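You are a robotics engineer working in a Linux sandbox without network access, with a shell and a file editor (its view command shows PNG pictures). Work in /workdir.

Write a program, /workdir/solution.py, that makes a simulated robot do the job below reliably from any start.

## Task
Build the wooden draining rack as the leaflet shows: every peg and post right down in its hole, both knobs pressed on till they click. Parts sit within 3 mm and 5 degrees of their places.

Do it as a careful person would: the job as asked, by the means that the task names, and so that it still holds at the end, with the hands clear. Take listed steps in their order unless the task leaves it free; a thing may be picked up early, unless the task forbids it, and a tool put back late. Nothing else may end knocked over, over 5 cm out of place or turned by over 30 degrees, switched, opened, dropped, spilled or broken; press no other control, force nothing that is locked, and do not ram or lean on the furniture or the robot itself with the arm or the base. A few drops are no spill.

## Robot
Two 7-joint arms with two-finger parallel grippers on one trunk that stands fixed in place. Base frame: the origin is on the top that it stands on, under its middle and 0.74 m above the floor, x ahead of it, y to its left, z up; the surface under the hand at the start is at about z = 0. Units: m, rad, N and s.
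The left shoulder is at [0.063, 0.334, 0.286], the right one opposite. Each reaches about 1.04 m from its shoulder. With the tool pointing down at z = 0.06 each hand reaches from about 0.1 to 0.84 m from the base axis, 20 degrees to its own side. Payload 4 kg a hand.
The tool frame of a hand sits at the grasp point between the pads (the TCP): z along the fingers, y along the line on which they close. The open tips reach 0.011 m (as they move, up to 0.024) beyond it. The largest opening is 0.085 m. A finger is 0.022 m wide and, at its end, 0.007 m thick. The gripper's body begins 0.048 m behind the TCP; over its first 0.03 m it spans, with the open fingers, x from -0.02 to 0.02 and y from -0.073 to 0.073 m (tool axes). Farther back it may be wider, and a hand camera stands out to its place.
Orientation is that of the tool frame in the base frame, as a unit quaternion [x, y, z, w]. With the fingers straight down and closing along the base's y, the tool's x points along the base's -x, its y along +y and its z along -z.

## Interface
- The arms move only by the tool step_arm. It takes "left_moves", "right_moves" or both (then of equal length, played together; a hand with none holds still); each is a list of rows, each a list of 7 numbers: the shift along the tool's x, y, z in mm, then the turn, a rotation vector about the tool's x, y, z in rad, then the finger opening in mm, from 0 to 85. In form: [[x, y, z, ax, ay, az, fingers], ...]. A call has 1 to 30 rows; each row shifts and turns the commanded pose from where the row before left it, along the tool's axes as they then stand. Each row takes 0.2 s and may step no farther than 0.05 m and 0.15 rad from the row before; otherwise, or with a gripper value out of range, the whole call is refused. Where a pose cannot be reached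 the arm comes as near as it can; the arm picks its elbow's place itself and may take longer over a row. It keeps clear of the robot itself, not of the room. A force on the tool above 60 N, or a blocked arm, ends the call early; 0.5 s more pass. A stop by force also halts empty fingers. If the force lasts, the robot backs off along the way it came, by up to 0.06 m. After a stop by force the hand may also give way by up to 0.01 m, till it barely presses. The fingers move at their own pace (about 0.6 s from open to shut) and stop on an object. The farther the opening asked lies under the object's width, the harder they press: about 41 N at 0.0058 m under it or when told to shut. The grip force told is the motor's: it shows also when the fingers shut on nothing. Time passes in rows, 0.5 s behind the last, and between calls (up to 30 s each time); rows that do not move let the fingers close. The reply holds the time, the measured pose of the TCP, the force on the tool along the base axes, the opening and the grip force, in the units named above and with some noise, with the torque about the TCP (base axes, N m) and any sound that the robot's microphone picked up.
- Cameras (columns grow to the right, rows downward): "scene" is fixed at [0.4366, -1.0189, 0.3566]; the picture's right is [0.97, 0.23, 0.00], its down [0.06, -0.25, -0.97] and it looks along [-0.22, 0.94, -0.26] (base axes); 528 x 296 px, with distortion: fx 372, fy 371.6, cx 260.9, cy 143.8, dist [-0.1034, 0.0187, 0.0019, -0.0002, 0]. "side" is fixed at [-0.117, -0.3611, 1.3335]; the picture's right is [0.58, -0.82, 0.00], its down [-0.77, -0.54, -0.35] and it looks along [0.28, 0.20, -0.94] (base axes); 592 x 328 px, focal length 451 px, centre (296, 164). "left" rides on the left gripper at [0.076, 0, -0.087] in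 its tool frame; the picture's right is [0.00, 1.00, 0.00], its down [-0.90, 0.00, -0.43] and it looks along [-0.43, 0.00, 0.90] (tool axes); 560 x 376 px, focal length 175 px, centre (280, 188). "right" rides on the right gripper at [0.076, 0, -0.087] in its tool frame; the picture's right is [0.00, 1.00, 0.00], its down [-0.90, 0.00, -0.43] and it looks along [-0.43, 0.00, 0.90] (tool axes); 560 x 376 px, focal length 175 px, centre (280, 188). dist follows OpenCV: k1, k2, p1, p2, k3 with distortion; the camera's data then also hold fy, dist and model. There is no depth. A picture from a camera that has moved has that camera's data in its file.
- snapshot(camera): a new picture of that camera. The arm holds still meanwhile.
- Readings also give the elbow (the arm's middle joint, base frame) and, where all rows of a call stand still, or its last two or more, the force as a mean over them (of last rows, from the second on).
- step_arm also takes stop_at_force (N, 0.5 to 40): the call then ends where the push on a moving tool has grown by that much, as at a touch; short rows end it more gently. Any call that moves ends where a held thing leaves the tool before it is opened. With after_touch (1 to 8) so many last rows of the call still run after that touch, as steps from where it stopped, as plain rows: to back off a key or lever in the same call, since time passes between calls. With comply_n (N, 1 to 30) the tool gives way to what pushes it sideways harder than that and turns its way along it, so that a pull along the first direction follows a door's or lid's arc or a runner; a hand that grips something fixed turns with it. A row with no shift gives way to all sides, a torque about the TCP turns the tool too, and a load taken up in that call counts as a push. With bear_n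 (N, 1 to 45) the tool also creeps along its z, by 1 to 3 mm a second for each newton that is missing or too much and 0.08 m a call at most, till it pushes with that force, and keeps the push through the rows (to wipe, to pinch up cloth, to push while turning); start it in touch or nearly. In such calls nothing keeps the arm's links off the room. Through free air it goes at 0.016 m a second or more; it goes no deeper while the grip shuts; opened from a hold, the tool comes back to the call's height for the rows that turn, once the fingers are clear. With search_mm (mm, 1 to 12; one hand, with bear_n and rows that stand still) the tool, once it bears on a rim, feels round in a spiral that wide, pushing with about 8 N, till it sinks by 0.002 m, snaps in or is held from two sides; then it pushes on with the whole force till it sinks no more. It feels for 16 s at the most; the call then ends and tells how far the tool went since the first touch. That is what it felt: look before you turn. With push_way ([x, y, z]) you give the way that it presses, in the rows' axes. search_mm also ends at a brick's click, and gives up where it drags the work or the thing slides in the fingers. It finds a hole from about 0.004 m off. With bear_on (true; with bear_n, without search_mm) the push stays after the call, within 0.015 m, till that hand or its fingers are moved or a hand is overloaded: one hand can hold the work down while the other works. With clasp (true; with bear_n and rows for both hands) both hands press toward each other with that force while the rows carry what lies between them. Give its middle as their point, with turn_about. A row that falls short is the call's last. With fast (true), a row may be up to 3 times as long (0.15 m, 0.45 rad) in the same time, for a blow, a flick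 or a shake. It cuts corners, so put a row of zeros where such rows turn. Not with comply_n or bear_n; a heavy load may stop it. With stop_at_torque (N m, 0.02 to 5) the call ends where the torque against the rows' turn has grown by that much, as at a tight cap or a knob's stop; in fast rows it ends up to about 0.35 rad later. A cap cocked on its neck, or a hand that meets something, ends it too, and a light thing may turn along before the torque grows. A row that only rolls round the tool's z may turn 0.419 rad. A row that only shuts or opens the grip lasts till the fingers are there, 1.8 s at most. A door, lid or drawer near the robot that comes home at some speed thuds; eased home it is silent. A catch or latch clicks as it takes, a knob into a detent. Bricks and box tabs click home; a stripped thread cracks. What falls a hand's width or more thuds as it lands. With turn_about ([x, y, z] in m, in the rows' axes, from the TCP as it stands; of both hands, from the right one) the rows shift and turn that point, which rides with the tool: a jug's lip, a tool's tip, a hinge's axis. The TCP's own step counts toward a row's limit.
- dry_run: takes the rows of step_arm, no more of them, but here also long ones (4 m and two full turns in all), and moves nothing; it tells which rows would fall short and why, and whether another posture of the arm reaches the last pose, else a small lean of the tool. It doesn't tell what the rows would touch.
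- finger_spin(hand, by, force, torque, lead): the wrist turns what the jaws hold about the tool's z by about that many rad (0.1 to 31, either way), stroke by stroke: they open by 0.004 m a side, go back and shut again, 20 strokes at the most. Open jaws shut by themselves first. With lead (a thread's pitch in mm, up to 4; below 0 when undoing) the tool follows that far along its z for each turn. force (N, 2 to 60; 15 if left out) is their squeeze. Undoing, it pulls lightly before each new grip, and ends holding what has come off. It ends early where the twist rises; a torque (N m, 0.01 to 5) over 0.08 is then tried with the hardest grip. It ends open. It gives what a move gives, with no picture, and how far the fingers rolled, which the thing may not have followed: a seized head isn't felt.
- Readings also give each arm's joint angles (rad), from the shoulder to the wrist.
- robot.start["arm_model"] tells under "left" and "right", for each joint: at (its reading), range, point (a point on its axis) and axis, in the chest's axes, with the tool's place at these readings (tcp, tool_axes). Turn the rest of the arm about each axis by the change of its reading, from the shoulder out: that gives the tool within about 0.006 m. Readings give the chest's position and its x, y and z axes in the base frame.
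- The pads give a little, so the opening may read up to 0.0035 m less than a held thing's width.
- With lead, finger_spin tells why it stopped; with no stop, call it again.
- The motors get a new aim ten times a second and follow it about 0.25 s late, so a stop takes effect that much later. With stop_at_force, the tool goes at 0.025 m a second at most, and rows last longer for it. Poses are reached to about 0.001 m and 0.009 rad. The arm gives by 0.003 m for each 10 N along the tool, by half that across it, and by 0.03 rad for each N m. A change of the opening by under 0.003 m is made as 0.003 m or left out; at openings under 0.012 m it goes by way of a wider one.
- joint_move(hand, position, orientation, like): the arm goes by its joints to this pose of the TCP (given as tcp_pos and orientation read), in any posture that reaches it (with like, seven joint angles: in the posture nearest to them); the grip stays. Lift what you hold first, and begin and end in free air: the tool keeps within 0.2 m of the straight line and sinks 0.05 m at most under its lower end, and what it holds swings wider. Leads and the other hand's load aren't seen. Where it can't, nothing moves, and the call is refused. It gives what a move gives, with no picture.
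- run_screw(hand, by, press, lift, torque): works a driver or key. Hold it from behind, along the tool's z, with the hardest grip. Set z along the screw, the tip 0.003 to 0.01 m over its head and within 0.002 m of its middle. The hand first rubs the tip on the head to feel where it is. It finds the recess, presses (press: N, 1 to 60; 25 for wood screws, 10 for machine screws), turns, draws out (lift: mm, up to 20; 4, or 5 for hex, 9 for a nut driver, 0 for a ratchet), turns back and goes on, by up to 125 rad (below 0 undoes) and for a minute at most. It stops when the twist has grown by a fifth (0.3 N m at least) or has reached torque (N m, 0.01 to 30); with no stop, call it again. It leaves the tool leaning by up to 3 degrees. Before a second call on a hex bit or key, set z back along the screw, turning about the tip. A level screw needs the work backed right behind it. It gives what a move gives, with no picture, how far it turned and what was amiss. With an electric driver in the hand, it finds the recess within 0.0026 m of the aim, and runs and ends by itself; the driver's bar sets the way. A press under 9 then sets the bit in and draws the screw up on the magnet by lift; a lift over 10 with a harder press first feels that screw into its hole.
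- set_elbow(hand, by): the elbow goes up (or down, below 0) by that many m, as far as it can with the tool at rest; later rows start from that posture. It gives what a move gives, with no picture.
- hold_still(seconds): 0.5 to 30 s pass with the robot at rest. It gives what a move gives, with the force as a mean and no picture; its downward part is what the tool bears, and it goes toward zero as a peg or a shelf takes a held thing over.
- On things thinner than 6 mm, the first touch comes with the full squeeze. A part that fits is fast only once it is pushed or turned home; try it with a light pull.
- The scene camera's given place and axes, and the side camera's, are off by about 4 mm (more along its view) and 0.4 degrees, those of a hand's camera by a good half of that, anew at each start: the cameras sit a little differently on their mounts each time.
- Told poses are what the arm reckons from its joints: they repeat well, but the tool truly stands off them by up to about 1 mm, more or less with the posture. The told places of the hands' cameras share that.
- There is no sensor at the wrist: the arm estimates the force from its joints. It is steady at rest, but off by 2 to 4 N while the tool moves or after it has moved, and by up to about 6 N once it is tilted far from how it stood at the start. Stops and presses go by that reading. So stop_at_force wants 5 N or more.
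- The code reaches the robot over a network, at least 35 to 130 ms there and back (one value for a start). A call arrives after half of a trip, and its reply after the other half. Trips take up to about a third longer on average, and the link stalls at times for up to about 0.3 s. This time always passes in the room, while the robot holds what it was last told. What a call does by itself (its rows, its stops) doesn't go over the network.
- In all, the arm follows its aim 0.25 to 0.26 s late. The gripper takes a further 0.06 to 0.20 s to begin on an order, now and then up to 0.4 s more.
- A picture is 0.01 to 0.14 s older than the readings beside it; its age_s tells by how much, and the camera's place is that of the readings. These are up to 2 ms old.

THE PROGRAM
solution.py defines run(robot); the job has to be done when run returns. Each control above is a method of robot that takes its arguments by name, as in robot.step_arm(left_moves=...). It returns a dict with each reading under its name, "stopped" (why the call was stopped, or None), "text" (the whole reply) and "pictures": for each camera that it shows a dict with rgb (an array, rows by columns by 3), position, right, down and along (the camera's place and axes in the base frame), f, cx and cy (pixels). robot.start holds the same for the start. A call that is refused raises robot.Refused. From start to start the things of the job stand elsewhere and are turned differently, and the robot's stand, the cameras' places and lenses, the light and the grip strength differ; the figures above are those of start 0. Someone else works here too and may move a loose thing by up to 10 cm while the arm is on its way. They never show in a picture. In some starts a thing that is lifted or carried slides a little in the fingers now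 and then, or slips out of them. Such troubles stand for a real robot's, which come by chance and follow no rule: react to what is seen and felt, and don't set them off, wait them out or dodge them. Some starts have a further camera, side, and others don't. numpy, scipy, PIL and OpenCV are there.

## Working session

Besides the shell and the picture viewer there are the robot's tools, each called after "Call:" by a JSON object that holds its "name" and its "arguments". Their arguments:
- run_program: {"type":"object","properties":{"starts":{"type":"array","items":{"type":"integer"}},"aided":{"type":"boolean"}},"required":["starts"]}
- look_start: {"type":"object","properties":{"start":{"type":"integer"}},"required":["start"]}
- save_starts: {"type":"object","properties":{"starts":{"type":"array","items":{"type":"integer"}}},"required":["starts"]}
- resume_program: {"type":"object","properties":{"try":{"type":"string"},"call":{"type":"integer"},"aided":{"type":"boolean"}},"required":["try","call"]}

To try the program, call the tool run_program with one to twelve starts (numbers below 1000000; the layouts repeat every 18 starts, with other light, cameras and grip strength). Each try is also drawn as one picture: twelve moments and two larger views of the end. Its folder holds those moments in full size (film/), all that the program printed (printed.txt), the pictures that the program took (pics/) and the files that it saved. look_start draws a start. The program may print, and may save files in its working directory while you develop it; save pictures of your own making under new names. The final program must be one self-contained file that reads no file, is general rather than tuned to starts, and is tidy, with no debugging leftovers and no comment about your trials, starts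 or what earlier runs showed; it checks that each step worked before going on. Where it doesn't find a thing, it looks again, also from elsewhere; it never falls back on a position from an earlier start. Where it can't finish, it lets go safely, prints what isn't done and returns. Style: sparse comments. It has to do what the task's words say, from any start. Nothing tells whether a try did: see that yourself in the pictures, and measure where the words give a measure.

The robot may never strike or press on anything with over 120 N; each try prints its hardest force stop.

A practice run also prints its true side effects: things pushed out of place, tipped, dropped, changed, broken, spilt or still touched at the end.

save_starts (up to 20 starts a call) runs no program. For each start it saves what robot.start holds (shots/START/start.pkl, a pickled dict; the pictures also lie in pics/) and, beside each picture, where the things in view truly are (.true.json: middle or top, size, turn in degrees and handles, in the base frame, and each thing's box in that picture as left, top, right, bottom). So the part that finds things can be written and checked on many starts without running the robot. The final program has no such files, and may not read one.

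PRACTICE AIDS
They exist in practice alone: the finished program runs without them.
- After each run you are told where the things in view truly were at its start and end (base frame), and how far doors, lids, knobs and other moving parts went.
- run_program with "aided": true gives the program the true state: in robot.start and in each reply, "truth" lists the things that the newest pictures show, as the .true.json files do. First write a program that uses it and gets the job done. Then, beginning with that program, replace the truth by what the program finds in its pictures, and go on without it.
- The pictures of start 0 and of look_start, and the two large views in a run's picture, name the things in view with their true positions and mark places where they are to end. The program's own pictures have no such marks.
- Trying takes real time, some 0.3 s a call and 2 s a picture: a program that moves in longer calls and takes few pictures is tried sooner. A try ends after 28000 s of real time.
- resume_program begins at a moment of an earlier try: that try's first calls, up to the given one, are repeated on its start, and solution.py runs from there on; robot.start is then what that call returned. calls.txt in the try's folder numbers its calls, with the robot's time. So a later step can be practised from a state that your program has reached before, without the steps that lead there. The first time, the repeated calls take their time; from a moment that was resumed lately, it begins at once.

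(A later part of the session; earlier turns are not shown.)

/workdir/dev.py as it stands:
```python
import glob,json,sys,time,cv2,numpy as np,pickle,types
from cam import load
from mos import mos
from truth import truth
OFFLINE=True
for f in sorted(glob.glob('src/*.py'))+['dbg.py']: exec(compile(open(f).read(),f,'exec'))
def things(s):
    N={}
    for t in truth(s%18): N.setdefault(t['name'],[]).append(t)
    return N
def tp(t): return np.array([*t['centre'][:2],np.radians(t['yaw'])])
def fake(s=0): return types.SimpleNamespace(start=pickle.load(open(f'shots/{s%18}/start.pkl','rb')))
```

Call:
{"name": "run_program", "arguments": {"starts": [120,115,104,200,201,202,204,207]}}

```text
start 120: the program ran to its end; ended at 365 s after 207 calls; force stops 0; side effects: none; picture: runs/013_start120/film.png
truly, at the start (base frame, m): rack base middle [0.246, 0.111, 0.015], turned 87.0 degrees; plate peg middle [0.179, 0.361, 0.056], turned -95.0 degrees; plate peg middle [0.183, 0.406, 0.056], turned -95.0 degrees; plate peg middle [0.224, 0.357, 0.056], turned -95.0 degrees; plate peg middle [0.228, 0.402, 0.056], turned -95.0 degrees; plate peg middle [0.269, 0.354, 0.056], turned -95.0 degrees; plate peg middle [0.273, 0.398, 0.056], turned -95.0 degrees; plate peg middle [0.314, 0.35, 0.056], turned -95.0 degrees; plate peg middle [0.318, 0.395, 0.056], turned -95.0 degrees; rail post middle [0.359, 0.346, 0.089], turned -95.0 degrees; rail post middle [0.363, 0.391, 0.089], turned -95.0 degrees; cloth rail middle [0.388, 0.155, 0.007], turned -91.0 degrees; cutlery pot middle [0.113, -0.102, 0.048], turned 137.0 degrees; rail knob middle [0.36, -0.135, 0.013], turned 40.0 degrees; rail knob middle [0.268, -0.204, 0.013], turned -104.0 degrees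; rack leaflet middle [0.591, 0.18, 0.133], turned -91.0 degrees
truly, at the end (base frame, m): rack base middle [0.246, 0.111, 0.015], turned 87.0 degrees; plate peg middle [0.179, 0.361, 0.056], turned -95.0 degrees; plate peg middle [0.183, 0.406, 0.056], turned -95.0 degrees; plate peg middle [0.224, 0.357, 0.056], turned -95.0 degrees; plate peg middle [0.228, 0.402, 0.056], turned -95.0 degrees; plate peg middle [0.269, 0.354, 0.056], turned -95.0 degrees; plate peg middle [0.273, 0.398, 0.056], turned -95.0 degrees; plate peg middle [0.314, 0.35, 0.056], turned -95.0 degrees; plate peg middle [0.318, 0.395, 0.056], turned -95.0 degrees; rail post middle [0.359, 0.346, 0.089], turned -95.0 degrees; rail post middle [0.363, 0.391, 0.089], turned -95.0 degrees; cloth rail middle [0.388, 0.155, 0.007], turned -91.0 degrees; cutlery pot middle [0.113, -0.102, 0.048], turned 137.0 degrees; rail knob middle [0.36, -0.135, 0.013], turned 40.0 degrees; rail knob middle [0.268, -0.204, 0.013], turned -104.0 degrees; peg holder middle [0.271, 0.376, 0.012], turned -95.0 degrees
Looking again: the post is not between the fingers
Looking again: the post is not between the fingers
Looking again: the post is not between the fingers
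Looking again: the post is not between the fingers
Not done: the post is not fitted

start 115: the program ran to its end; ended at 305 s after 180 calls; force stops 0; side effects: none; picture: runs/013_start115/film.png
truly, at the start (base frame, m): rack base middle [0.142, -0.168, 0.015], turned 8.0 degrees; plate peg middle [0.173, 0.084, 0.056], turned -129.0 degrees; plate peg middle [0.202, 0.119, 0.056], turned -129.0 degrees; plate peg middle [0.208, 0.056, 0.056], turned -129.0 degrees; plate peg middle [0.237, 0.091, 0.056], turned -129.0 degrees; plate peg middle [0.243, 0.028, 0.056], turned -129.0 degrees; plate peg middle [0.271, 0.063, 0.056], turned -129.0 degrees; plate peg middle [0.278, -0.001, 0.056], turned -129.0 degrees; plate peg middle [0.306, 0.034, 0.056], turned -129.0 degrees; rail post middle [0.313, -0.029, 0.089], turned -129.0 degrees; rail post middle [0.341, 0.006, 0.089], turned -129.0 degrees; cloth rail middle [0.392, -0.242, 0.007], turned -83.0 degrees; cutlery pot middle [0.291, -0.407, 0.048], turned 179.0 degrees; rail knob middle [0.163, -0.293, 0.013], turned -88.0 degrees; rail knob middle [0.073, -0.421, 0.013], turned -2.0 degrees; rack leaflet middle [0.548, -0.111, 0.133], turned -88.0 degrees
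truly, at the end (base frame, m): rack base middle [0.142, -0.168, 0.015], turned 8.0 degrees; plate peg middle [0.173, 0.084, 0.056], turned -129.0 degrees; plate peg middle [0.202, 0.119, 0.056], turned -129.0 degrees; plate peg middle [0.208, 0.056, 0.056], turned -129.0 degrees; plate peg middle [0.237, 0.091, 0.056], turned -129.0 degrees; plate peg middle [0.243, 0.028, 0.056], turned -129.0 degrees; plate peg middle [0.271, 0.063, 0.056], turned -129.0 degrees; plate peg middle [0.278, -0.001, 0.056], turned -129.0 degrees; plate peg middle [0.306, 0.034, 0.056], turned -129.0 degrees; rail post middle [0.313, -0.029, 0.089], turned -129.0 degrees; rail post middle [0.341, 0.006, 0.089], turned -129.0 degrees; cloth rail middle [0.392, -0.242, 0.007], turned -83.0 degrees; cutlery pot middle [0.291, -0.407, 0.048], turned 179.0 degrees; rail knob middle [0.163, -0.293, 0.013], turned -88.0 degrees; rail knob middle [0.073, -0.421, 0.013], turned -2.0 degrees; peg holder middle [0.257, 0.045, 0.012], turned -129.0 degrees
truly, parts that move: white pizza box right lid wing turns from 90 (shut) to 0 (open) degrees: 0 at the start, 0 to 0 on the way, 0 at the end
Looking again: the holder is not where it was
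Looking again: the holder is not where it was
Looking again: the holder is not where it was
Looking again: the holder is not where it was
Not done: the post is not fitted

start 104: the program ran to its end; ended at 916 s after 592 calls; force stops 0; side effects: none; picture: runs/013_start104/film.png
truly, at the start (base frame, m): rack base middle [0.286, -0.037, 0.015], turned -93.0 degrees; plate peg middle [0.243, 0.197, 0.056], turned -102.0 degrees; plate peg middle [0.252, 0.241, 0.056], turned -102.0 degrees; plate peg middle [0.286, 0.187, 0.056], turned -102.0 degrees; plate peg middle [0.296, 0.231, 0.056], turned -102.0 degrees; plate peg middle [0.33, 0.177, 0.056], turned -102.0 degrees; plate peg middle [0.34, 0.221, 0.056], turned -102.0 degrees; plate peg middle [0.374, 0.168, 0.056], turned -102.0 degrees; plate peg middle [0.384, 0.212, 0.056], turned -102.0 degrees; rail post middle [0.418, 0.158, 0.089], turned -102.0 degrees; rail post middle [0.428, 0.202, 0.089], turned -102.0 degrees; cloth rail middle [0.42, -0.204, 0.007], turned 91.0 degrees; cutlery pot middle [0.316, -0.259, 0.048], turned -125.0 degrees; rail knob middle [0.191, -0.223, 0.013], turned 82.0 degrees; rail knob middle [0.152, -0.292, 0.013], turned 177.0 degrees; rack leaflet middle [0.581, -0.031, 0.133], turned -91.0 degrees
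truly, at the end (base frame, m): rack base middle [0.286, -0.037, 0.015], turned -93.0 degrees; plate peg middle [0.242, 0.0, 0.058], turned -127.0 degrees; plate peg middle [0.239, -0.04, 0.058], turned 173.0 degrees; plate peg middle [0.245, 0.08, 0.058], turned 139.0 degrees; plate peg middle [0.243, 0.04, 0.058], turned 167.0 degrees; plate peg middle [0.299, -0.003, 0.058], turned 124.0 degrees; plate peg middle [0.297, -0.043, 0.058], turned 102.0 degrees; plate peg middle [0.304, 0.077, 0.058], turned 40.0 degrees; plate peg middle [0.301, 0.037, 0.058], turned 99.0 degrees; rail post middle [0.344, 0.088, 0.091], turned -101.0 degrees; rail post middle [0.331, -0.168, 0.091], turned -165.0 degrees; cloth rail middle [0.338, -0.04, 0.152], turned 87.0 degrees; cutlery pot middle [0.262, -0.12, 0.058], turned 80.0 degrees; rail knob middle [0.331, -0.168, 0.172], turned -109.0 degrees; rail knob middle [0.344, 0.088, 0.172], turned 71.0 degrees; base seal middle [0.238, -0.53, 0.023], turned -90.0 degrees
truly, parts that move: white pizza box lid flap turns from 90 (shut) to 0 (open) degrees: 0 at the start, 0 to 0 on the way, 0 at the end
Looking again: the base is not where it was

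start 200: the program ran to its end; ended at 716 s after 471 calls; force stops 0; side effects: dr rail is still touched; picture: runs/013_start200/film.png
truly, at the start (base frame, m): rack base middle [0.3, 0.028, 0.015], turned -97.0 degrees; plate peg middle [0.171, 0.271, 0.056], turned -101.0 degrees; plate peg middle [0.179, 0.315, 0.056], turned -101.0 degrees; plate peg middle [0.215, 0.263, 0.056], turned -101.0 degrees; plate peg middle [0.224, 0.307, 0.056], turned -101.0 degrees; plate peg middle [0.259, 0.254, 0.056], turned -101.0 degrees; plate peg middle [0.268, 0.298, 0.056], turned -101.0 degrees; plate peg middle [0.303, 0.245, 0.056], turned -101.0 degrees; plate peg middle [0.312, 0.289, 0.056], turned -101.0 degrees; rail post middle [0.347, 0.237, 0.089], turned -101.0 degrees; rail post middle [0.356, 0.281, 0.089], turned -101.0 degrees; cloth rail middle [0.425, -0.033, 0.007], turned -91.0 degrees; cutlery pot middle [0.391, -0.286, 0.048], turned 116.0 degrees; rail knob middle [0.177, -0.15, 0.013], turned -140.0 degrees; rail knob middle [0.277, -0.219, 0.013], turned 14.0 degrees; rack leaflet middle [0.624, 0.031, 0.133], turned -90.0 degrees
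truly, at the end (base frame, m): rack base middle [0.3, 0.028, 0.015], turned -97.0 degrees; plate peg middle [0.171, 0.271, 0.056], turned -101.0 degrees; plate peg middle [0.179, 0.315, 0.056], turned -101.0 degrees; plate peg middle [0.215, 0.263, 0.056], turned -101.0 degrees; plate peg middle [0.224, 0.307, 0.056], turned -101.0 degrees; plate peg middle [0.259, 0.254, 0.056], turned -101.0 degrees; plate peg middle [0.268, 0.298, 0.056], turned -101.0 degrees; plate peg middle [0.303, 0.245, 0.056], turned -101.0 degrees; plate peg middle [0.312, 0.289, 0.056], turned -101.0 degrees; rail post middle [0.367, 0.15, 0.091], turned -28.0 degrees; rail post middle [0.499, -0.121, 0.008], turned 23.0 degrees; cloth rail middle [0.352, 0.023, 0.185], turned -97.0 degrees; cutlery pot middle [0.391, -0.286, 0.048], turned 116.0 degrees; rail knob middle [0.177, -0.15, 0.013], turned -140.0 degrees; rail knob middle [0.277, -0.219, 0.013], turned 14.0 degrees; rack leaflet middle [0.624, 0.031, 0.133], turned -90.0 degrees
truly, parts that move: white pizza box lid flap turns from 90 (shut) to 0 (open) degrees: 0 at the start, 0 to 0 on the way, 0 at the end
Looking again: the post is not right down in its hole
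Looking again: the rail does not go onto the posts
Looking again: the rail does not go onto the posts
Looking again: the rail does not go onto the posts
Looking again: the rail does not go onto the posts
Not done: the rail is not fitted

start 201: the program ran to its end; ended at 333 s after 196 calls; force stops 0; side effects: none; picture: runs/013_start201/film.png
truly, at the start (base frame, m): rack base middle [0.302, -0.07, 0.015], turned -89.0 degrees; plate peg middle [0.181, 0.231, 0.056], turned -92.0 degrees; plate peg middle [0.183, 0.276, 0.056], turned -92.0 degrees; plate peg middle [0.226, 0.229, 0.056], turned -92.0 degrees; plate peg middle [0.228, 0.274, 0.056], turned -92.0 degrees; plate peg middle [0.271, 0.228, 0.056], turned -92.0 degrees; plate peg middle [0.273, 0.273, 0.056], turned -92.0 degrees; plate peg middle [0.316, 0.226, 0.056], turned -92.0 degrees; plate peg middle [0.318, 0.271, 0.056], turned -92.0 degrees; rail post middle [0.361, 0.225, 0.089], turned -92.0 degrees; rail post middle [0.363, 0.27, 0.089], turned -92.0 degrees; cloth rail middle [0.431, -0.219, 0.007], turned -82.0 degrees; cutlery pot middle [0.35, -0.318, 0.048], turned 175.0 degrees; rail knob middle [0.271, -0.316, 0.013], turned 96.0 degrees; rail knob middle [0.258, -0.358, 0.013], turned 0.0 degrees; rack leaflet middle [0.587, -0.04, 0.133], turned -90.0 degrees
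truly, at the end (base frame, m): rack base middle [0.302, -0.07, 0.015], turned -89.0 degrees; plate peg middle [0.181, 0.231, 0.056], turned -92.0 degrees; plate peg middle [0.183, 0.276, 0.056], turned -92.0 degrees; plate peg middle [0.226, 0.229, 0.056], turned -92.0 degrees; plate peg middle [0.228, 0.274, 0.056], turned -92.0 degrees; plate peg middle [0.271, 0.228, 0.056], turned -92.0 degrees; plate peg middle [0.273, 0.273, 0.056], turned -92.0 degrees; plate peg middle [0.316, 0.226, 0.056], turned -92.0 degrees; plate peg middle [0.318, 0.271, 0.056], turned -92.0 degrees; rail post middle [0.361, 0.225, 0.089], turned -92.0 degrees; rail post middle [0.363, 0.27, 0.089], turned -92.0 degrees; cloth rail middle [0.431, -0.219, 0.007], turned -82.0 degrees; cutlery pot middle [0.35, -0.318, 0.048], turned 175.0 degrees; rail knob middle [0.271, -0.316, 0.013], turned 96.0 degrees; rail knob middle [0.258, -0.358, 0.013], turned 0.0 degrees; base seal middle [0.238, -0.53, 0.023], turned -90.0 degrees
truly, parts that move: white pizza box lid flap turns from 90 (shut) to 0 (open) degrees: 0 at the start, 0 to 0 on the way, 0 at the end
Looking again: the holder is not where it was
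Looking again: the holder is not where it was
Looking again: the holder is not where it was
Looking again: the holder is not where it was
Not done: the post is not fitted

start 202: the program ran to its end; ended at 803 s after 499 calls; force stops 0; side effects: none; picture: runs/013_start202/film.png
truly, at the start (base frame, m): rack base middle [0.238, -0.025, 0.015], turned -78.0 degrees; plate peg middle [0.143, 0.183, 0.056], turned -78.0 degrees; plate peg middle [0.133, 0.227, 0.056], turned -78.0 degrees; plate peg middle [0.187, 0.192, 0.056], turned -78.0 degrees; plate peg middle [0.177, 0.236, 0.056], turned -78.0 degrees; plate peg middle [0.231, 0.202, 0.056], turned -78.0 degrees; plate peg middle [0.221, 0.246, 0.056], turned -78.0 degrees; plate peg middle [0.275, 0.211, 0.056], turned -78.0 degrees; plate peg middle [0.265, 0.255, 0.056], turned -78.0 degrees; rail post middle [0.319, 0.221, 0.089], turned -78.0 degrees; rail post middle [0.309, 0.265, 0.089], turned -78.0 degrees; cloth rail middle [0.428, -0.094, 0.007], turned 84.0 degrees; cutlery pot middle [0.326, -0.272, 0.048], turned 132.0 degrees; rail knob middle [0.156, -0.224, 0.013], turned -62.0 degrees; rail knob middle [0.254, -0.308, 0.013], turned 55.0 degrees; rack leaflet middle [0.587, -0.04, 0.133], turned -90.0 degrees
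truly, at the end (base frame, m): rack base middle [0.238, -0.025, 0.015], turned -78.0 degrees; plate peg middle [0.186, 0.0, 0.058], turned -108.0 degrees; plate peg middle [0.194, -0.039, 0.058], turned 134.0 degrees; plate peg middle [0.169, 0.078, 0.058], turned 87.0 degrees; plate peg middle [0.177, 0.039, 0.058], turned -140.0 degrees; plate peg middle [0.242, 0.012, 0.058], turned 144.0 degrees; plate peg middle [0.251, -0.027, 0.058], turned 117.0 degrees; plate peg middle [0.225, 0.09, 0.058], turned 135.0 degrees; plate peg middle [0.234, 0.051, 0.058], turned 124.0 degrees; rail post middle [0.262, 0.111, 0.091], turned -46.0 degrees; rail post middle [0.316, -0.138, 0.091], turned -124.0 degrees; cloth rail middle [0.29, -0.014, 0.152], turned 102.0 degrees; cutlery pot middle [0.237, -0.112, 0.058], turned -80.0 degrees; rail knob middle [0.316, -0.138, 0.172], turned 156.0 degrees; rail knob middle [0.262, 0.111, 0.172], turned 30.0 degrees; base seal middle [0.238, -0.53, 0.023], turned -90.0 degrees
truly, parts that move: white pizza box lid flap turns from 90 (shut) to 0 (open) degrees: 0 at the start, 0 to 0 on the way, 0 at the end

start 204: the program ran to its end; ended at 725 s after 486 calls; force stops 0; side effects: none; picture: runs/013_start204/film.png
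truly, at the start (base frame, m): rack base middle [0.244, -0.076, 0.015], turned -156.0 degrees; plate peg middle [0.265, 0.197, 0.056], turned -117.0 degrees; plate peg middle [0.286, 0.237, 0.056], turned -117.0 degrees; plate peg middle [0.305, 0.176, 0.056], turned -117.0 degrees; plate peg middle [0.326, 0.216, 0.056], turned -117.0 degrees; plate peg middle [0.345, 0.156, 0.056], turned -117.0 degrees; plate peg middle [0.366, 0.196, 0.056], turned -117.0 degrees; plate peg middle [0.385, 0.135, 0.056], turned -117.0 degrees; plate peg middle [0.406, 0.175, 0.056], turned -117.0 degrees; rail post middle [0.425, 0.115, 0.089], turned -117.0 degrees; rail post middle [0.446, 0.155, 0.089], turned -117.0 degrees; cloth rail middle [0.489, -0.081, 0.007], turned 92.0 degrees; cutlery pot middle [0.339, -0.273, 0.048], turned -109.0 degrees; rail knob middle [0.261, -0.361, 0.013], turned -137.0 degrees; rail knob middle [0.197, -0.401, 0.013], turned -143.0 degrees; rack leaflet middle [0.627, -0.119, 0.133], turned -89.0 degrees
truly, at the end (base frame, m): rack base middle [0.244, -0.076, 0.015], turned -156.0 degrees; plate peg middle [0.257, -0.02, 0.058], turned 16.0 degrees; plate peg middle [0.22, -0.036, 0.058], turned 74.0 degrees; plate peg middle [0.329, 0.013, 0.058], turned 19.0 degrees; plate peg middle [0.293, -0.003, 0.058], turned 72.0 degrees; plate peg middle [0.281, -0.073, 0.058], turned 62.0 degrees; plate peg middle [0.244, -0.089, 0.058], turned -3.0 degrees; plate peg middle [0.353, -0.04, 0.058], turned 40.0 degrees; plate peg middle [0.317, -0.056, 0.058], turned 24.0 degrees; rail post middle [0.382, -0.071, 0.091], turned -122.0 degrees; rail post middle [0.149, -0.176, 0.091], turned 137.0 degrees; cloth rail middle [0.266, -0.122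, 0.152], turned 24.0 degrees; cutlery pot middle [0.158, -0.094, 0.058], turned 28.0 degrees; rail knob middle [0.149, -0.176, 0.172], turned -81.0 degrees; rail knob middle [0.382, -0.071, 0.172], turned -72.0 degrees; base seal middle [0.288, -0.58, 0.023], turned -90.0 degrees
truly, parts that move: white pizza box right lid wing turns from 90 (shut) to 0 (open) degrees: 0 at the start, 0 to 0 on the way, 0 at the end

start 207: the program ran to its end; ended at 698 s after 454 calls; force stops 0; side effects: none; picture: runs/013_start207/film.png
truly, at the start (base frame, m): rack base middle [0.202, -0.075, 0.015], turned -88.0 degrees; plate peg middle [0.279, 0.228, 0.056], turned -123.0 degrees; plate peg middle [0.304, 0.266, 0.056], turned -123.0 degrees; plate peg middle [0.317, 0.204, 0.056], turned -123.0 degrees; plate peg middle [0.341, 0.241, 0.056], turned -123.0 degrees; plate peg middle [0.355, 0.179, 0.056], turned -123.0 degrees; plate peg middle [0.379, 0.217, 0.056], turned -123.0 degrees; plate peg middle [0.393, 0.155, 0.056], turned -123.0 degrees; plate peg middle [0.417, 0.193, 0.056], turned -123.0 degrees; rail post middle [0.43, 0.13, 0.089], turned -123.0 degrees; rail post middle [0.455, 0.168, 0.089], turned -123.0 degrees; cloth rail middle [0.416, -0.106, 0.007], turned -128.0 degrees; cutlery pot middle [0.341, -0.341, 0.048], turned -5.0 degrees; rail knob middle [0.201, -0.288, 0.013], turned -114.0 degrees; rail knob middle [0.334, -0.262, 0.013], turned -98.0 degrees; peg holder middle [0.367, 0.198, 0.012], turned -123.0 degrees
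truly, at the end (base frame, m): rack base middle [0.202, -0.075, 0.015], turned -88.0 degrees; plate peg middle [0.155, -0.042, 0.058], turned -155.0 degrees; plate peg middle [0.156, -0.082, 0.058], turned 147.0 degrees; plate peg middle [0.151, 0.038, 0.058], turned 105.0 degrees; plate peg middle [0.153, -0.002, 0.058], turned 151.0 degrees; plate peg middle [0.212, -0.039, 0.058], turned 128.0 degrees; plate peg middle [0.214, -0.08, 0.058], turned 84.0 degrees; plate peg middle [0.209, 0.04, 0.058], turned 140.0 degrees; plate peg middle [0.211, 0.001, 0.058], turned 79.0 degrees; rail post middle [0.249, 0.055, 0.091], turned -98.0 degrees; rail post middle [0.258, -0.201, 0.091], turned -172.0 degrees; cloth rail middle [0.254, -0.074, 0.152], turned -88.0 degrees; cutlery pot middle [0.185, -0.161, 0.058], turned 77.0 degrees; rail knob middle [0.258, -0.201, 0.172], turned -10.0 degrees; rail knob middle [0.249, 0.055, 0.172], turned -106.0 degrees; base seal middle [0.288, -0.58, 0.023], turned -90.0 degrees
truly, parts that move: white pizza box right lid wing turns from 90 (shut) to 0 (open) degrees: 0 at the start, 0 to 0 on the way, 0 at the end
```

```bash
cd /workdir && for s in 120 115 201; do echo == $s; grep -m14 "holder\|face\|TROUBLE\|^cal" runs/013_start$s/log.txt | cut -c1-100; done; echo == 104; grep -B4 TROUBLE runs/013_start104/log.txt | cut -c1-200; echo == 200; grep -B48 -m1 TROUBLE runs/013_start200/log.txt | grep -v dry| cut -c1-220
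```

```text
== 120
   find holder 0.543 [0.283 0.380 -0.105] 0.308
   find holder 0.359 [0.333 0.371 -0.075] 0.565
   find holder 0.338 [0.235 0.379 -0.065] 0.207
   face (-0.525 -91.842)
cal left [-3.777 0.968 3.166 2.301 1.757 1.189] [0.247 0.110 1.528] 0.194
cal right [-1.743 2.176 -1.288 -1.538 2.582 0.836] [0.246 0.112 1.527] 0.150
   stayed holder [5.2 -0.4 -5.9] 0.544
   find holder 0.553 [0.272 0.376 3.063] 0.955
   find holder 0.359 [0.333 0.379 -3.160] 0.239
   find holder 0.331 [0.202 0.381 3.067] 0.374
   sight holder [-0.051 0.757 -0.561] 0.982
   sight holder [-0.192 -0.865 0.859] 1.000
TROUBLE the post is not between the fingers
   stayed holder [0.803 -0.149 -0.058] 0.983
== 115
   find holder 0.594 [0.267 0.055 -0.692] 0.399
   find holder 0.384 [0.230 0.084 -0.658] 0.281
   find holder 0.368 [0.307 0.021 -0.693] 0.340
   face (-93.819 11.395)
cal left [1.395 1.235 0.024 -0.246 0.416 0.962] [0.142 -0.167 0.133] 0.200
cal right [1.712 1.475 1.043 -0.264 -0.312 -0.405] [0.140 -0.169 0.133] 0.144
   stayed holder [-4.0 -1.5 54.8] 0.431
   find holder 0.607 [0.266 0.057 -0.695] 0.449
   find holder 0.395 [0.231 0.084 -0.648] 0.309
   find holder 0.375 [0.307 0.023 -0.689] 0.286
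   sight holder [-4.1 -4.9 31.9] 0.429
TROUBLE the holder is not where it was
   stayed holder [-3.228 -1.918 1.860] 0.442
   find holder 0.609 [0.265 0.056 -0.698] 0.426
== 201
   find holder 0.617 [0.280 0.237 -0.035] 0.399
   find holder 0.397 [0.339 0.249 -0.036] 0.507
   find holder 0.392 [0.227 0.239 -0.028] 0.181
   face (-23.433 -3.091)
cal left [0.482 0.661 3.126 1.598 1.625 0.069] [0.301 -0.069 -1.550] 0.126
cal right [-1.771 -0.553 0.949 -2.226 2.149 1.201] [0.302 -0.071 -1.542] 0.178
   stayed holder [-1.2 5.7 84.6] 0.336
   find holder 0.609 [0.279 0.239 -0.041] 0.333
   find holder 0.391 [0.227 0.240 -0.047] 0.191
   find holder 0.390 [0.333 0.248 -0.040] 0.355
   sight holder [-8.3 1.3 14.5] 0.576
TROUBLE the holder is not where it was
   stayed holder [-0.628 -1.578 -0.343] 0.313
   find holder 0.615 [0.279 0.237 -0.044] 0.364
== 104
   dry left 11 every row is in reach
      l t326 22 [348.1 79.6 229.7] -1.008 0.448 F2,-1,-1 g23.2 foot [344.4 85.8 200.7]   
    look#40 l
   sight base [1.233 0.625 -0.123] 0.533
TROUBLE the base is not where it was
== 200
      l t234 1 [342.7 -104.1 153.3] -0.999 0.001 F1,1,1 g16.1 foot [338.6 -100.9 30.9]   
    look#28 l
   sight base [-0.589 -0.599 -1.814] 0.947
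   gauge [-2.9 5.6 -0.0] 1.000
      l t235 1 [346.0 -110.7 160.4] -1.002 -0.000 F1,0,2 g16.1 foot [339.4 -101.8 38.0] {'stop_a': 10}  
      l t236 1 [346.4 -111.8 160.3] -1.002 -0.000 F2,1,1 g16.1 foot [339.8 -102.9 37.9] {'stop_a': 10}  
      l t237 1 [344.7 -110.9 161.3] -1.002 -0.000 F1,0,2 g16.1 foot [338.1 -102.0 38.9] {'stop_a': 10}  
      l t238 1 [346.3 -111.7 160.0] -0.999 -0.000 F1,1,1 g16.1 foot [339.6 -102.8 37.6] {'stop_a': 10}  
    look#29 l
   sight base [0.434 0.547 -1.554] 0.911
   gauge [-0.917 0.535 0.000] 1.000
      l t239 1 [347.2 -111.4 159.9] -0.999 -0.000 F2,1,0 g16.1 foot [339.6 -102.0 37.5] {'stop_a': 10}  
      l t241 9 [347.7 -112.2 149.6] -1.002 -0.003 F2,1,2 g16.1 foot [340.2 -103.1 27.2] {'stop_a': 14} STOP  the force on the tool changed by as much as was a 
   lowered 2 [0.8 -1.1 17.2]
      l t258 3 [348.9 -115.9 147.0] -0.992 -0.012 F3,1,9 g16.1 foot [343.2 -107.0 26.8] {'bear_n': 15, 'search': 4}  (the left tool went since the first touch: [0.0013, -0.0038, -0.0019])
      l t258 1 [346.7 -115.3 150.3] -0.990 -0.004 F2,1,2 g16.1 foot [339.8 -106.1 30.2]   
    look#30 l
   sight base [2.935 -1.788 3.777] 0.783
   gauge [-5.9 10.4 -0.0] 1.032
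      l t260 1 [355.5 -122.8 157.7] -0.990 -0.002 F1,1,2 g16.1 foot [342.6 -102.9 37.6] {'stop_a': 10}  
      l t260 1 [355.5 -123.5 158.4] -0.990 -0.002 F1,0,1 g16.1 foot [342.6 -103.6 38.3] {'stop_a': 10}  
    look#31 l
   sight base [0.395 -0.675 0.967] 0.710
   gauge [0.065 -0.473 -0.000] 1.000
      l t262 1 [355.5 -123.5 158.3] -0.990 -0.002 F1,0,1 g16.1 foot [342.7 -104.0 38.2] {'stop_a': 10}  
      l t262 1 [356.8 -124.3 157.0] -0.990 -0.002 F2,1,2 g16.1 foot [344.0 -104.8 36.9] {'stop_a': 10}  
      l t263 1 [356.4 -122.8 158.4] -0.990 -0.002 F2,0,2 g16.1 foot [343.6 -103.3 38.3] {'stop_a': 10}  
      l t264 1 [355.7 -124.4 158.6] -0.990 -0.002 F2,1,2 g16.1 foot [342.9 -104.9 38.5] {'stop_a': 10}  
      l t266 9 [357.6 -126.4 146.6] -0.992 -0.012 F1,0,3 g16.1 foot [345.6 -107.9 26.3] {'stop_a': 14} STOP  the force on the tool changed by as much as was a 
   lowered 3 [2.3 -3.7 16.3]
      l t273 3 [357.1 -133.9 139.2] -0.972 -0.032 F2,-1,3 g16.1 foot [346.2 -117.5 21.7] {'bear_n': 15, 'search': 4} STOP  it sank and bears again, or is held from two side (the left tool went since the first touch: [-0.
      l t274 3 [359.9 -137.7 135.8] -0.972 -0.046 F5,-5,12 g16.1 foot [349.8 -122.8 18.0] {'bear_n': 20}  
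RESULT post [6.4 -18.5 8.0]
      l t276 2 [360.2 -137.9 135.3] -0.975 -0.051 F2,1,2 g29.5    
      l t277 3 [357.5 -134.7 209.6] -0.972 -0.030 F1,1,0 g29.5    
    look#32 l
   sight base [-6.2 0.4 3.8] 0.950
   check [-2.181 0.479 -0.000] 0.333
      l t278 2 [337.5 -104.0 224.7] -1.002 -0.003 F1,-0,2 g0.0    
    look#33 l
   sight base [-0.5 -0.8 -4.2] 0.636
    look#34 l
   sight base [0.053 -0.195 -0.515] 0.655
      l t280 1 [337.3 -104.8 203.5] -0.999 0.001 F1,1,2 g0.0  {'stop_a': 8}  
      l t282 7 [337.2 -104.6 185.2] -0.999 -0.002 F1,-0,2 g0.0  {'stop_a': 8}  
RESULT tamp post -9.514 False
      l t283 1 [337.0 -104.8 215.8] -1.001 -0.004 F1,1,2 g0.0    
TROUBLE the post is not right down in its hole
```

```bash
cd /workdir && grep -A400 "RESULT post" runs/013_start200/log.txt | grep -B60 -m1 "look#28" | grep -v dry| cut -c1-170 | tail -42; python3 rep.py 013_200:23,24,25,26,27,28,29,30,31,32
```

```text
      l t198 1 [337.1 -104.2 160.7] -0.997 -0.003 F2,-0,3 g16.1 foot [336.1 -104.8 38.4] {'stop_a': 10}  
      l t199 1 [337.3 -104.2 159.4] -0.997 -0.003 F1,0,3 g16.1 foot [336.3 -104.8 37.1] {'stop_a': 10}  
    look#23 l
   sight base [3.8 3.0 -8.2] 0.965
   gauge [-0.939 -0.090 0.000] 1.000
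      l t200 1 [340.6 -101.8 160.8] -0.994 -0.003 F2,0,2 g16.1 foot [338.7 -102.5 38.5] {'stop_a': 10}  
    look#24 l
   sight base [-1.0 0.2 11.2] 0.847
   gauge [0.121 -0.096 0.000] 1.000
      l t200 1 [341.3 -100.4 160.2] -0.997 -0.003 F2,-0,2 g16.1 foot [339.5 -101.1 37.9] {'stop_a': 10}  
      l t201 1 [340.3 -101.7 160.0] -0.997 -0.003 F2,0,1 g16.1 foot [338.5 -102.4 37.7] {'stop_a': 10}  
      l t202 1 [341.3 -99.9 160.9] -0.994 -0.003 F2,-1,1 g16.1 foot [339.5 -100.7 38.6] {'stop_a': 10}  
      l t203 1 [341.2 -101.2 159.3] -0.997 -0.003 F2,0,2 g16.1 foot [339.4 -101.9 37.0] {'stop_a': 10}  
      l t204 9 [341.6 -103.0 151.8] -0.997 -0.008 F2,0,3 g16.1 foot [340.0 -104.4 29.5] {'stop_a': 14} STOP  the force on the tool changed by as much as was a 
   lowered 0 [0.8 -2.5 19.5]
      l t205 1 [341.1 -102.0 160.2] -0.997 -0.002 F2,-0,2 g16.1 foot [339.4 -102.5 37.9]   
    look#25 l
   sight base [0.8 -0.6 -4.7] 0.950
   gauge [-1.499 3.482 0.000] 1.000
      l t206 1 [342.1 -105.6 160.0] -0.997 -0.000 F1,2,2 g16.1 foot [338.7 -102.5 37.7] {'stop_a': 10}  
      l t207 1 [342.2 -105.6 160.4] -0.997 -0.000 F1,2,2 g16.1 foot [338.8 -102.5 38.1] {'stop_a': 10}  
      l t208 1 [343.7 -105.9 160.5] -0.997 -0.002 F0,1,2 g16.1 foot [340.5 -103.0 38.2] {'stop_a': 10}  
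      l t208 1 [342.5 -106.2 159.7] -0.997 -0.000 F1,1,3 g16.1 foot [339.1 -103.1 37.4] {'stop_a': 10}  
    look#26 l
   sight base [1.017 0.084 3.985] 1.056
   gauge [-0.297 0.479 0.000] 1.000
      l t209 1 [344.6 -105.5 161.0] -0.997 -0.002 F1,0,1 g16.1 foot [341.1 -102.1 38.7] {'stop_a': 10}  
      l t210 1 [344.6 -105.5 159.3] -0.997 -0.000 F1,0,1 g16.1 foot [340.9 -102.0 37.0] {'stop_a': 10}  
      l t211 1 [344.6 -106.5 161.1] -0.997 -0.002 F2,0,3 g16.1 foot [341.1 -103.1 38.8] {'stop_a': 10}  
      l t212 1 [343.9 -105.5 160.5] -0.997 -0.002 F2,1,2 g16.1 foot [340.4 -102.1 38.2] {'stop_a': 10}  
    look#27 l
   sight base [-0.528 0.761 -2.632] 0.929
   gauge [-0.100 -0.279 0.000] 1.000
      l t212 1 [343.9 -104.2 160.1] -0.997 -0.000 F1,1,1 g16.1 foot [340.1 -100.9 37.8] {'stop_a': 10}  
      l t213 1 [344.3 -105.4 159.9] -0.997 -0.000 F2,1,2 g16.1 foot [340.5 -102.1 37.6] {'stop_a': 10}  
      l t214 1 [342.9 -105.6 161.0] -0.997 -0.002 F2,0,2 g16.1 foot [339.3 -102.4 38.7] {'stop_a': 10}  
      l t215 1 [343.7 -104.3 159.6] -0.997 -0.000 F1,1,2 g16.1 foot [339.9 -101.0 37.3] {'stop_a': 10}  
      l t216 9 [344.8 -105.3 151.9] -0.997 -0.006 F2,0,2 g16.1 foot [341.5 -102.6 29.6] {'stop_a': 14} STOP  the force on the tool changed by as much as was a 
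   lowered 1 [1.5 -0.8 19.6]
      l t234 3 [344.0 -104.9 150.1] -0.983 -0.011 F3,0,8 g16.1 foot [341.5 -102.4 27.7] {'bear_n': 15, 'search': 4}  (the left tool went since the first touch: [0.0, -0.0
      l t234 1 [342.7 -104.1 153.3] -0.999 0.001 F1,1,1 g16.1 foot [338.6 -100.9 30.9]   
    look#28 l
```

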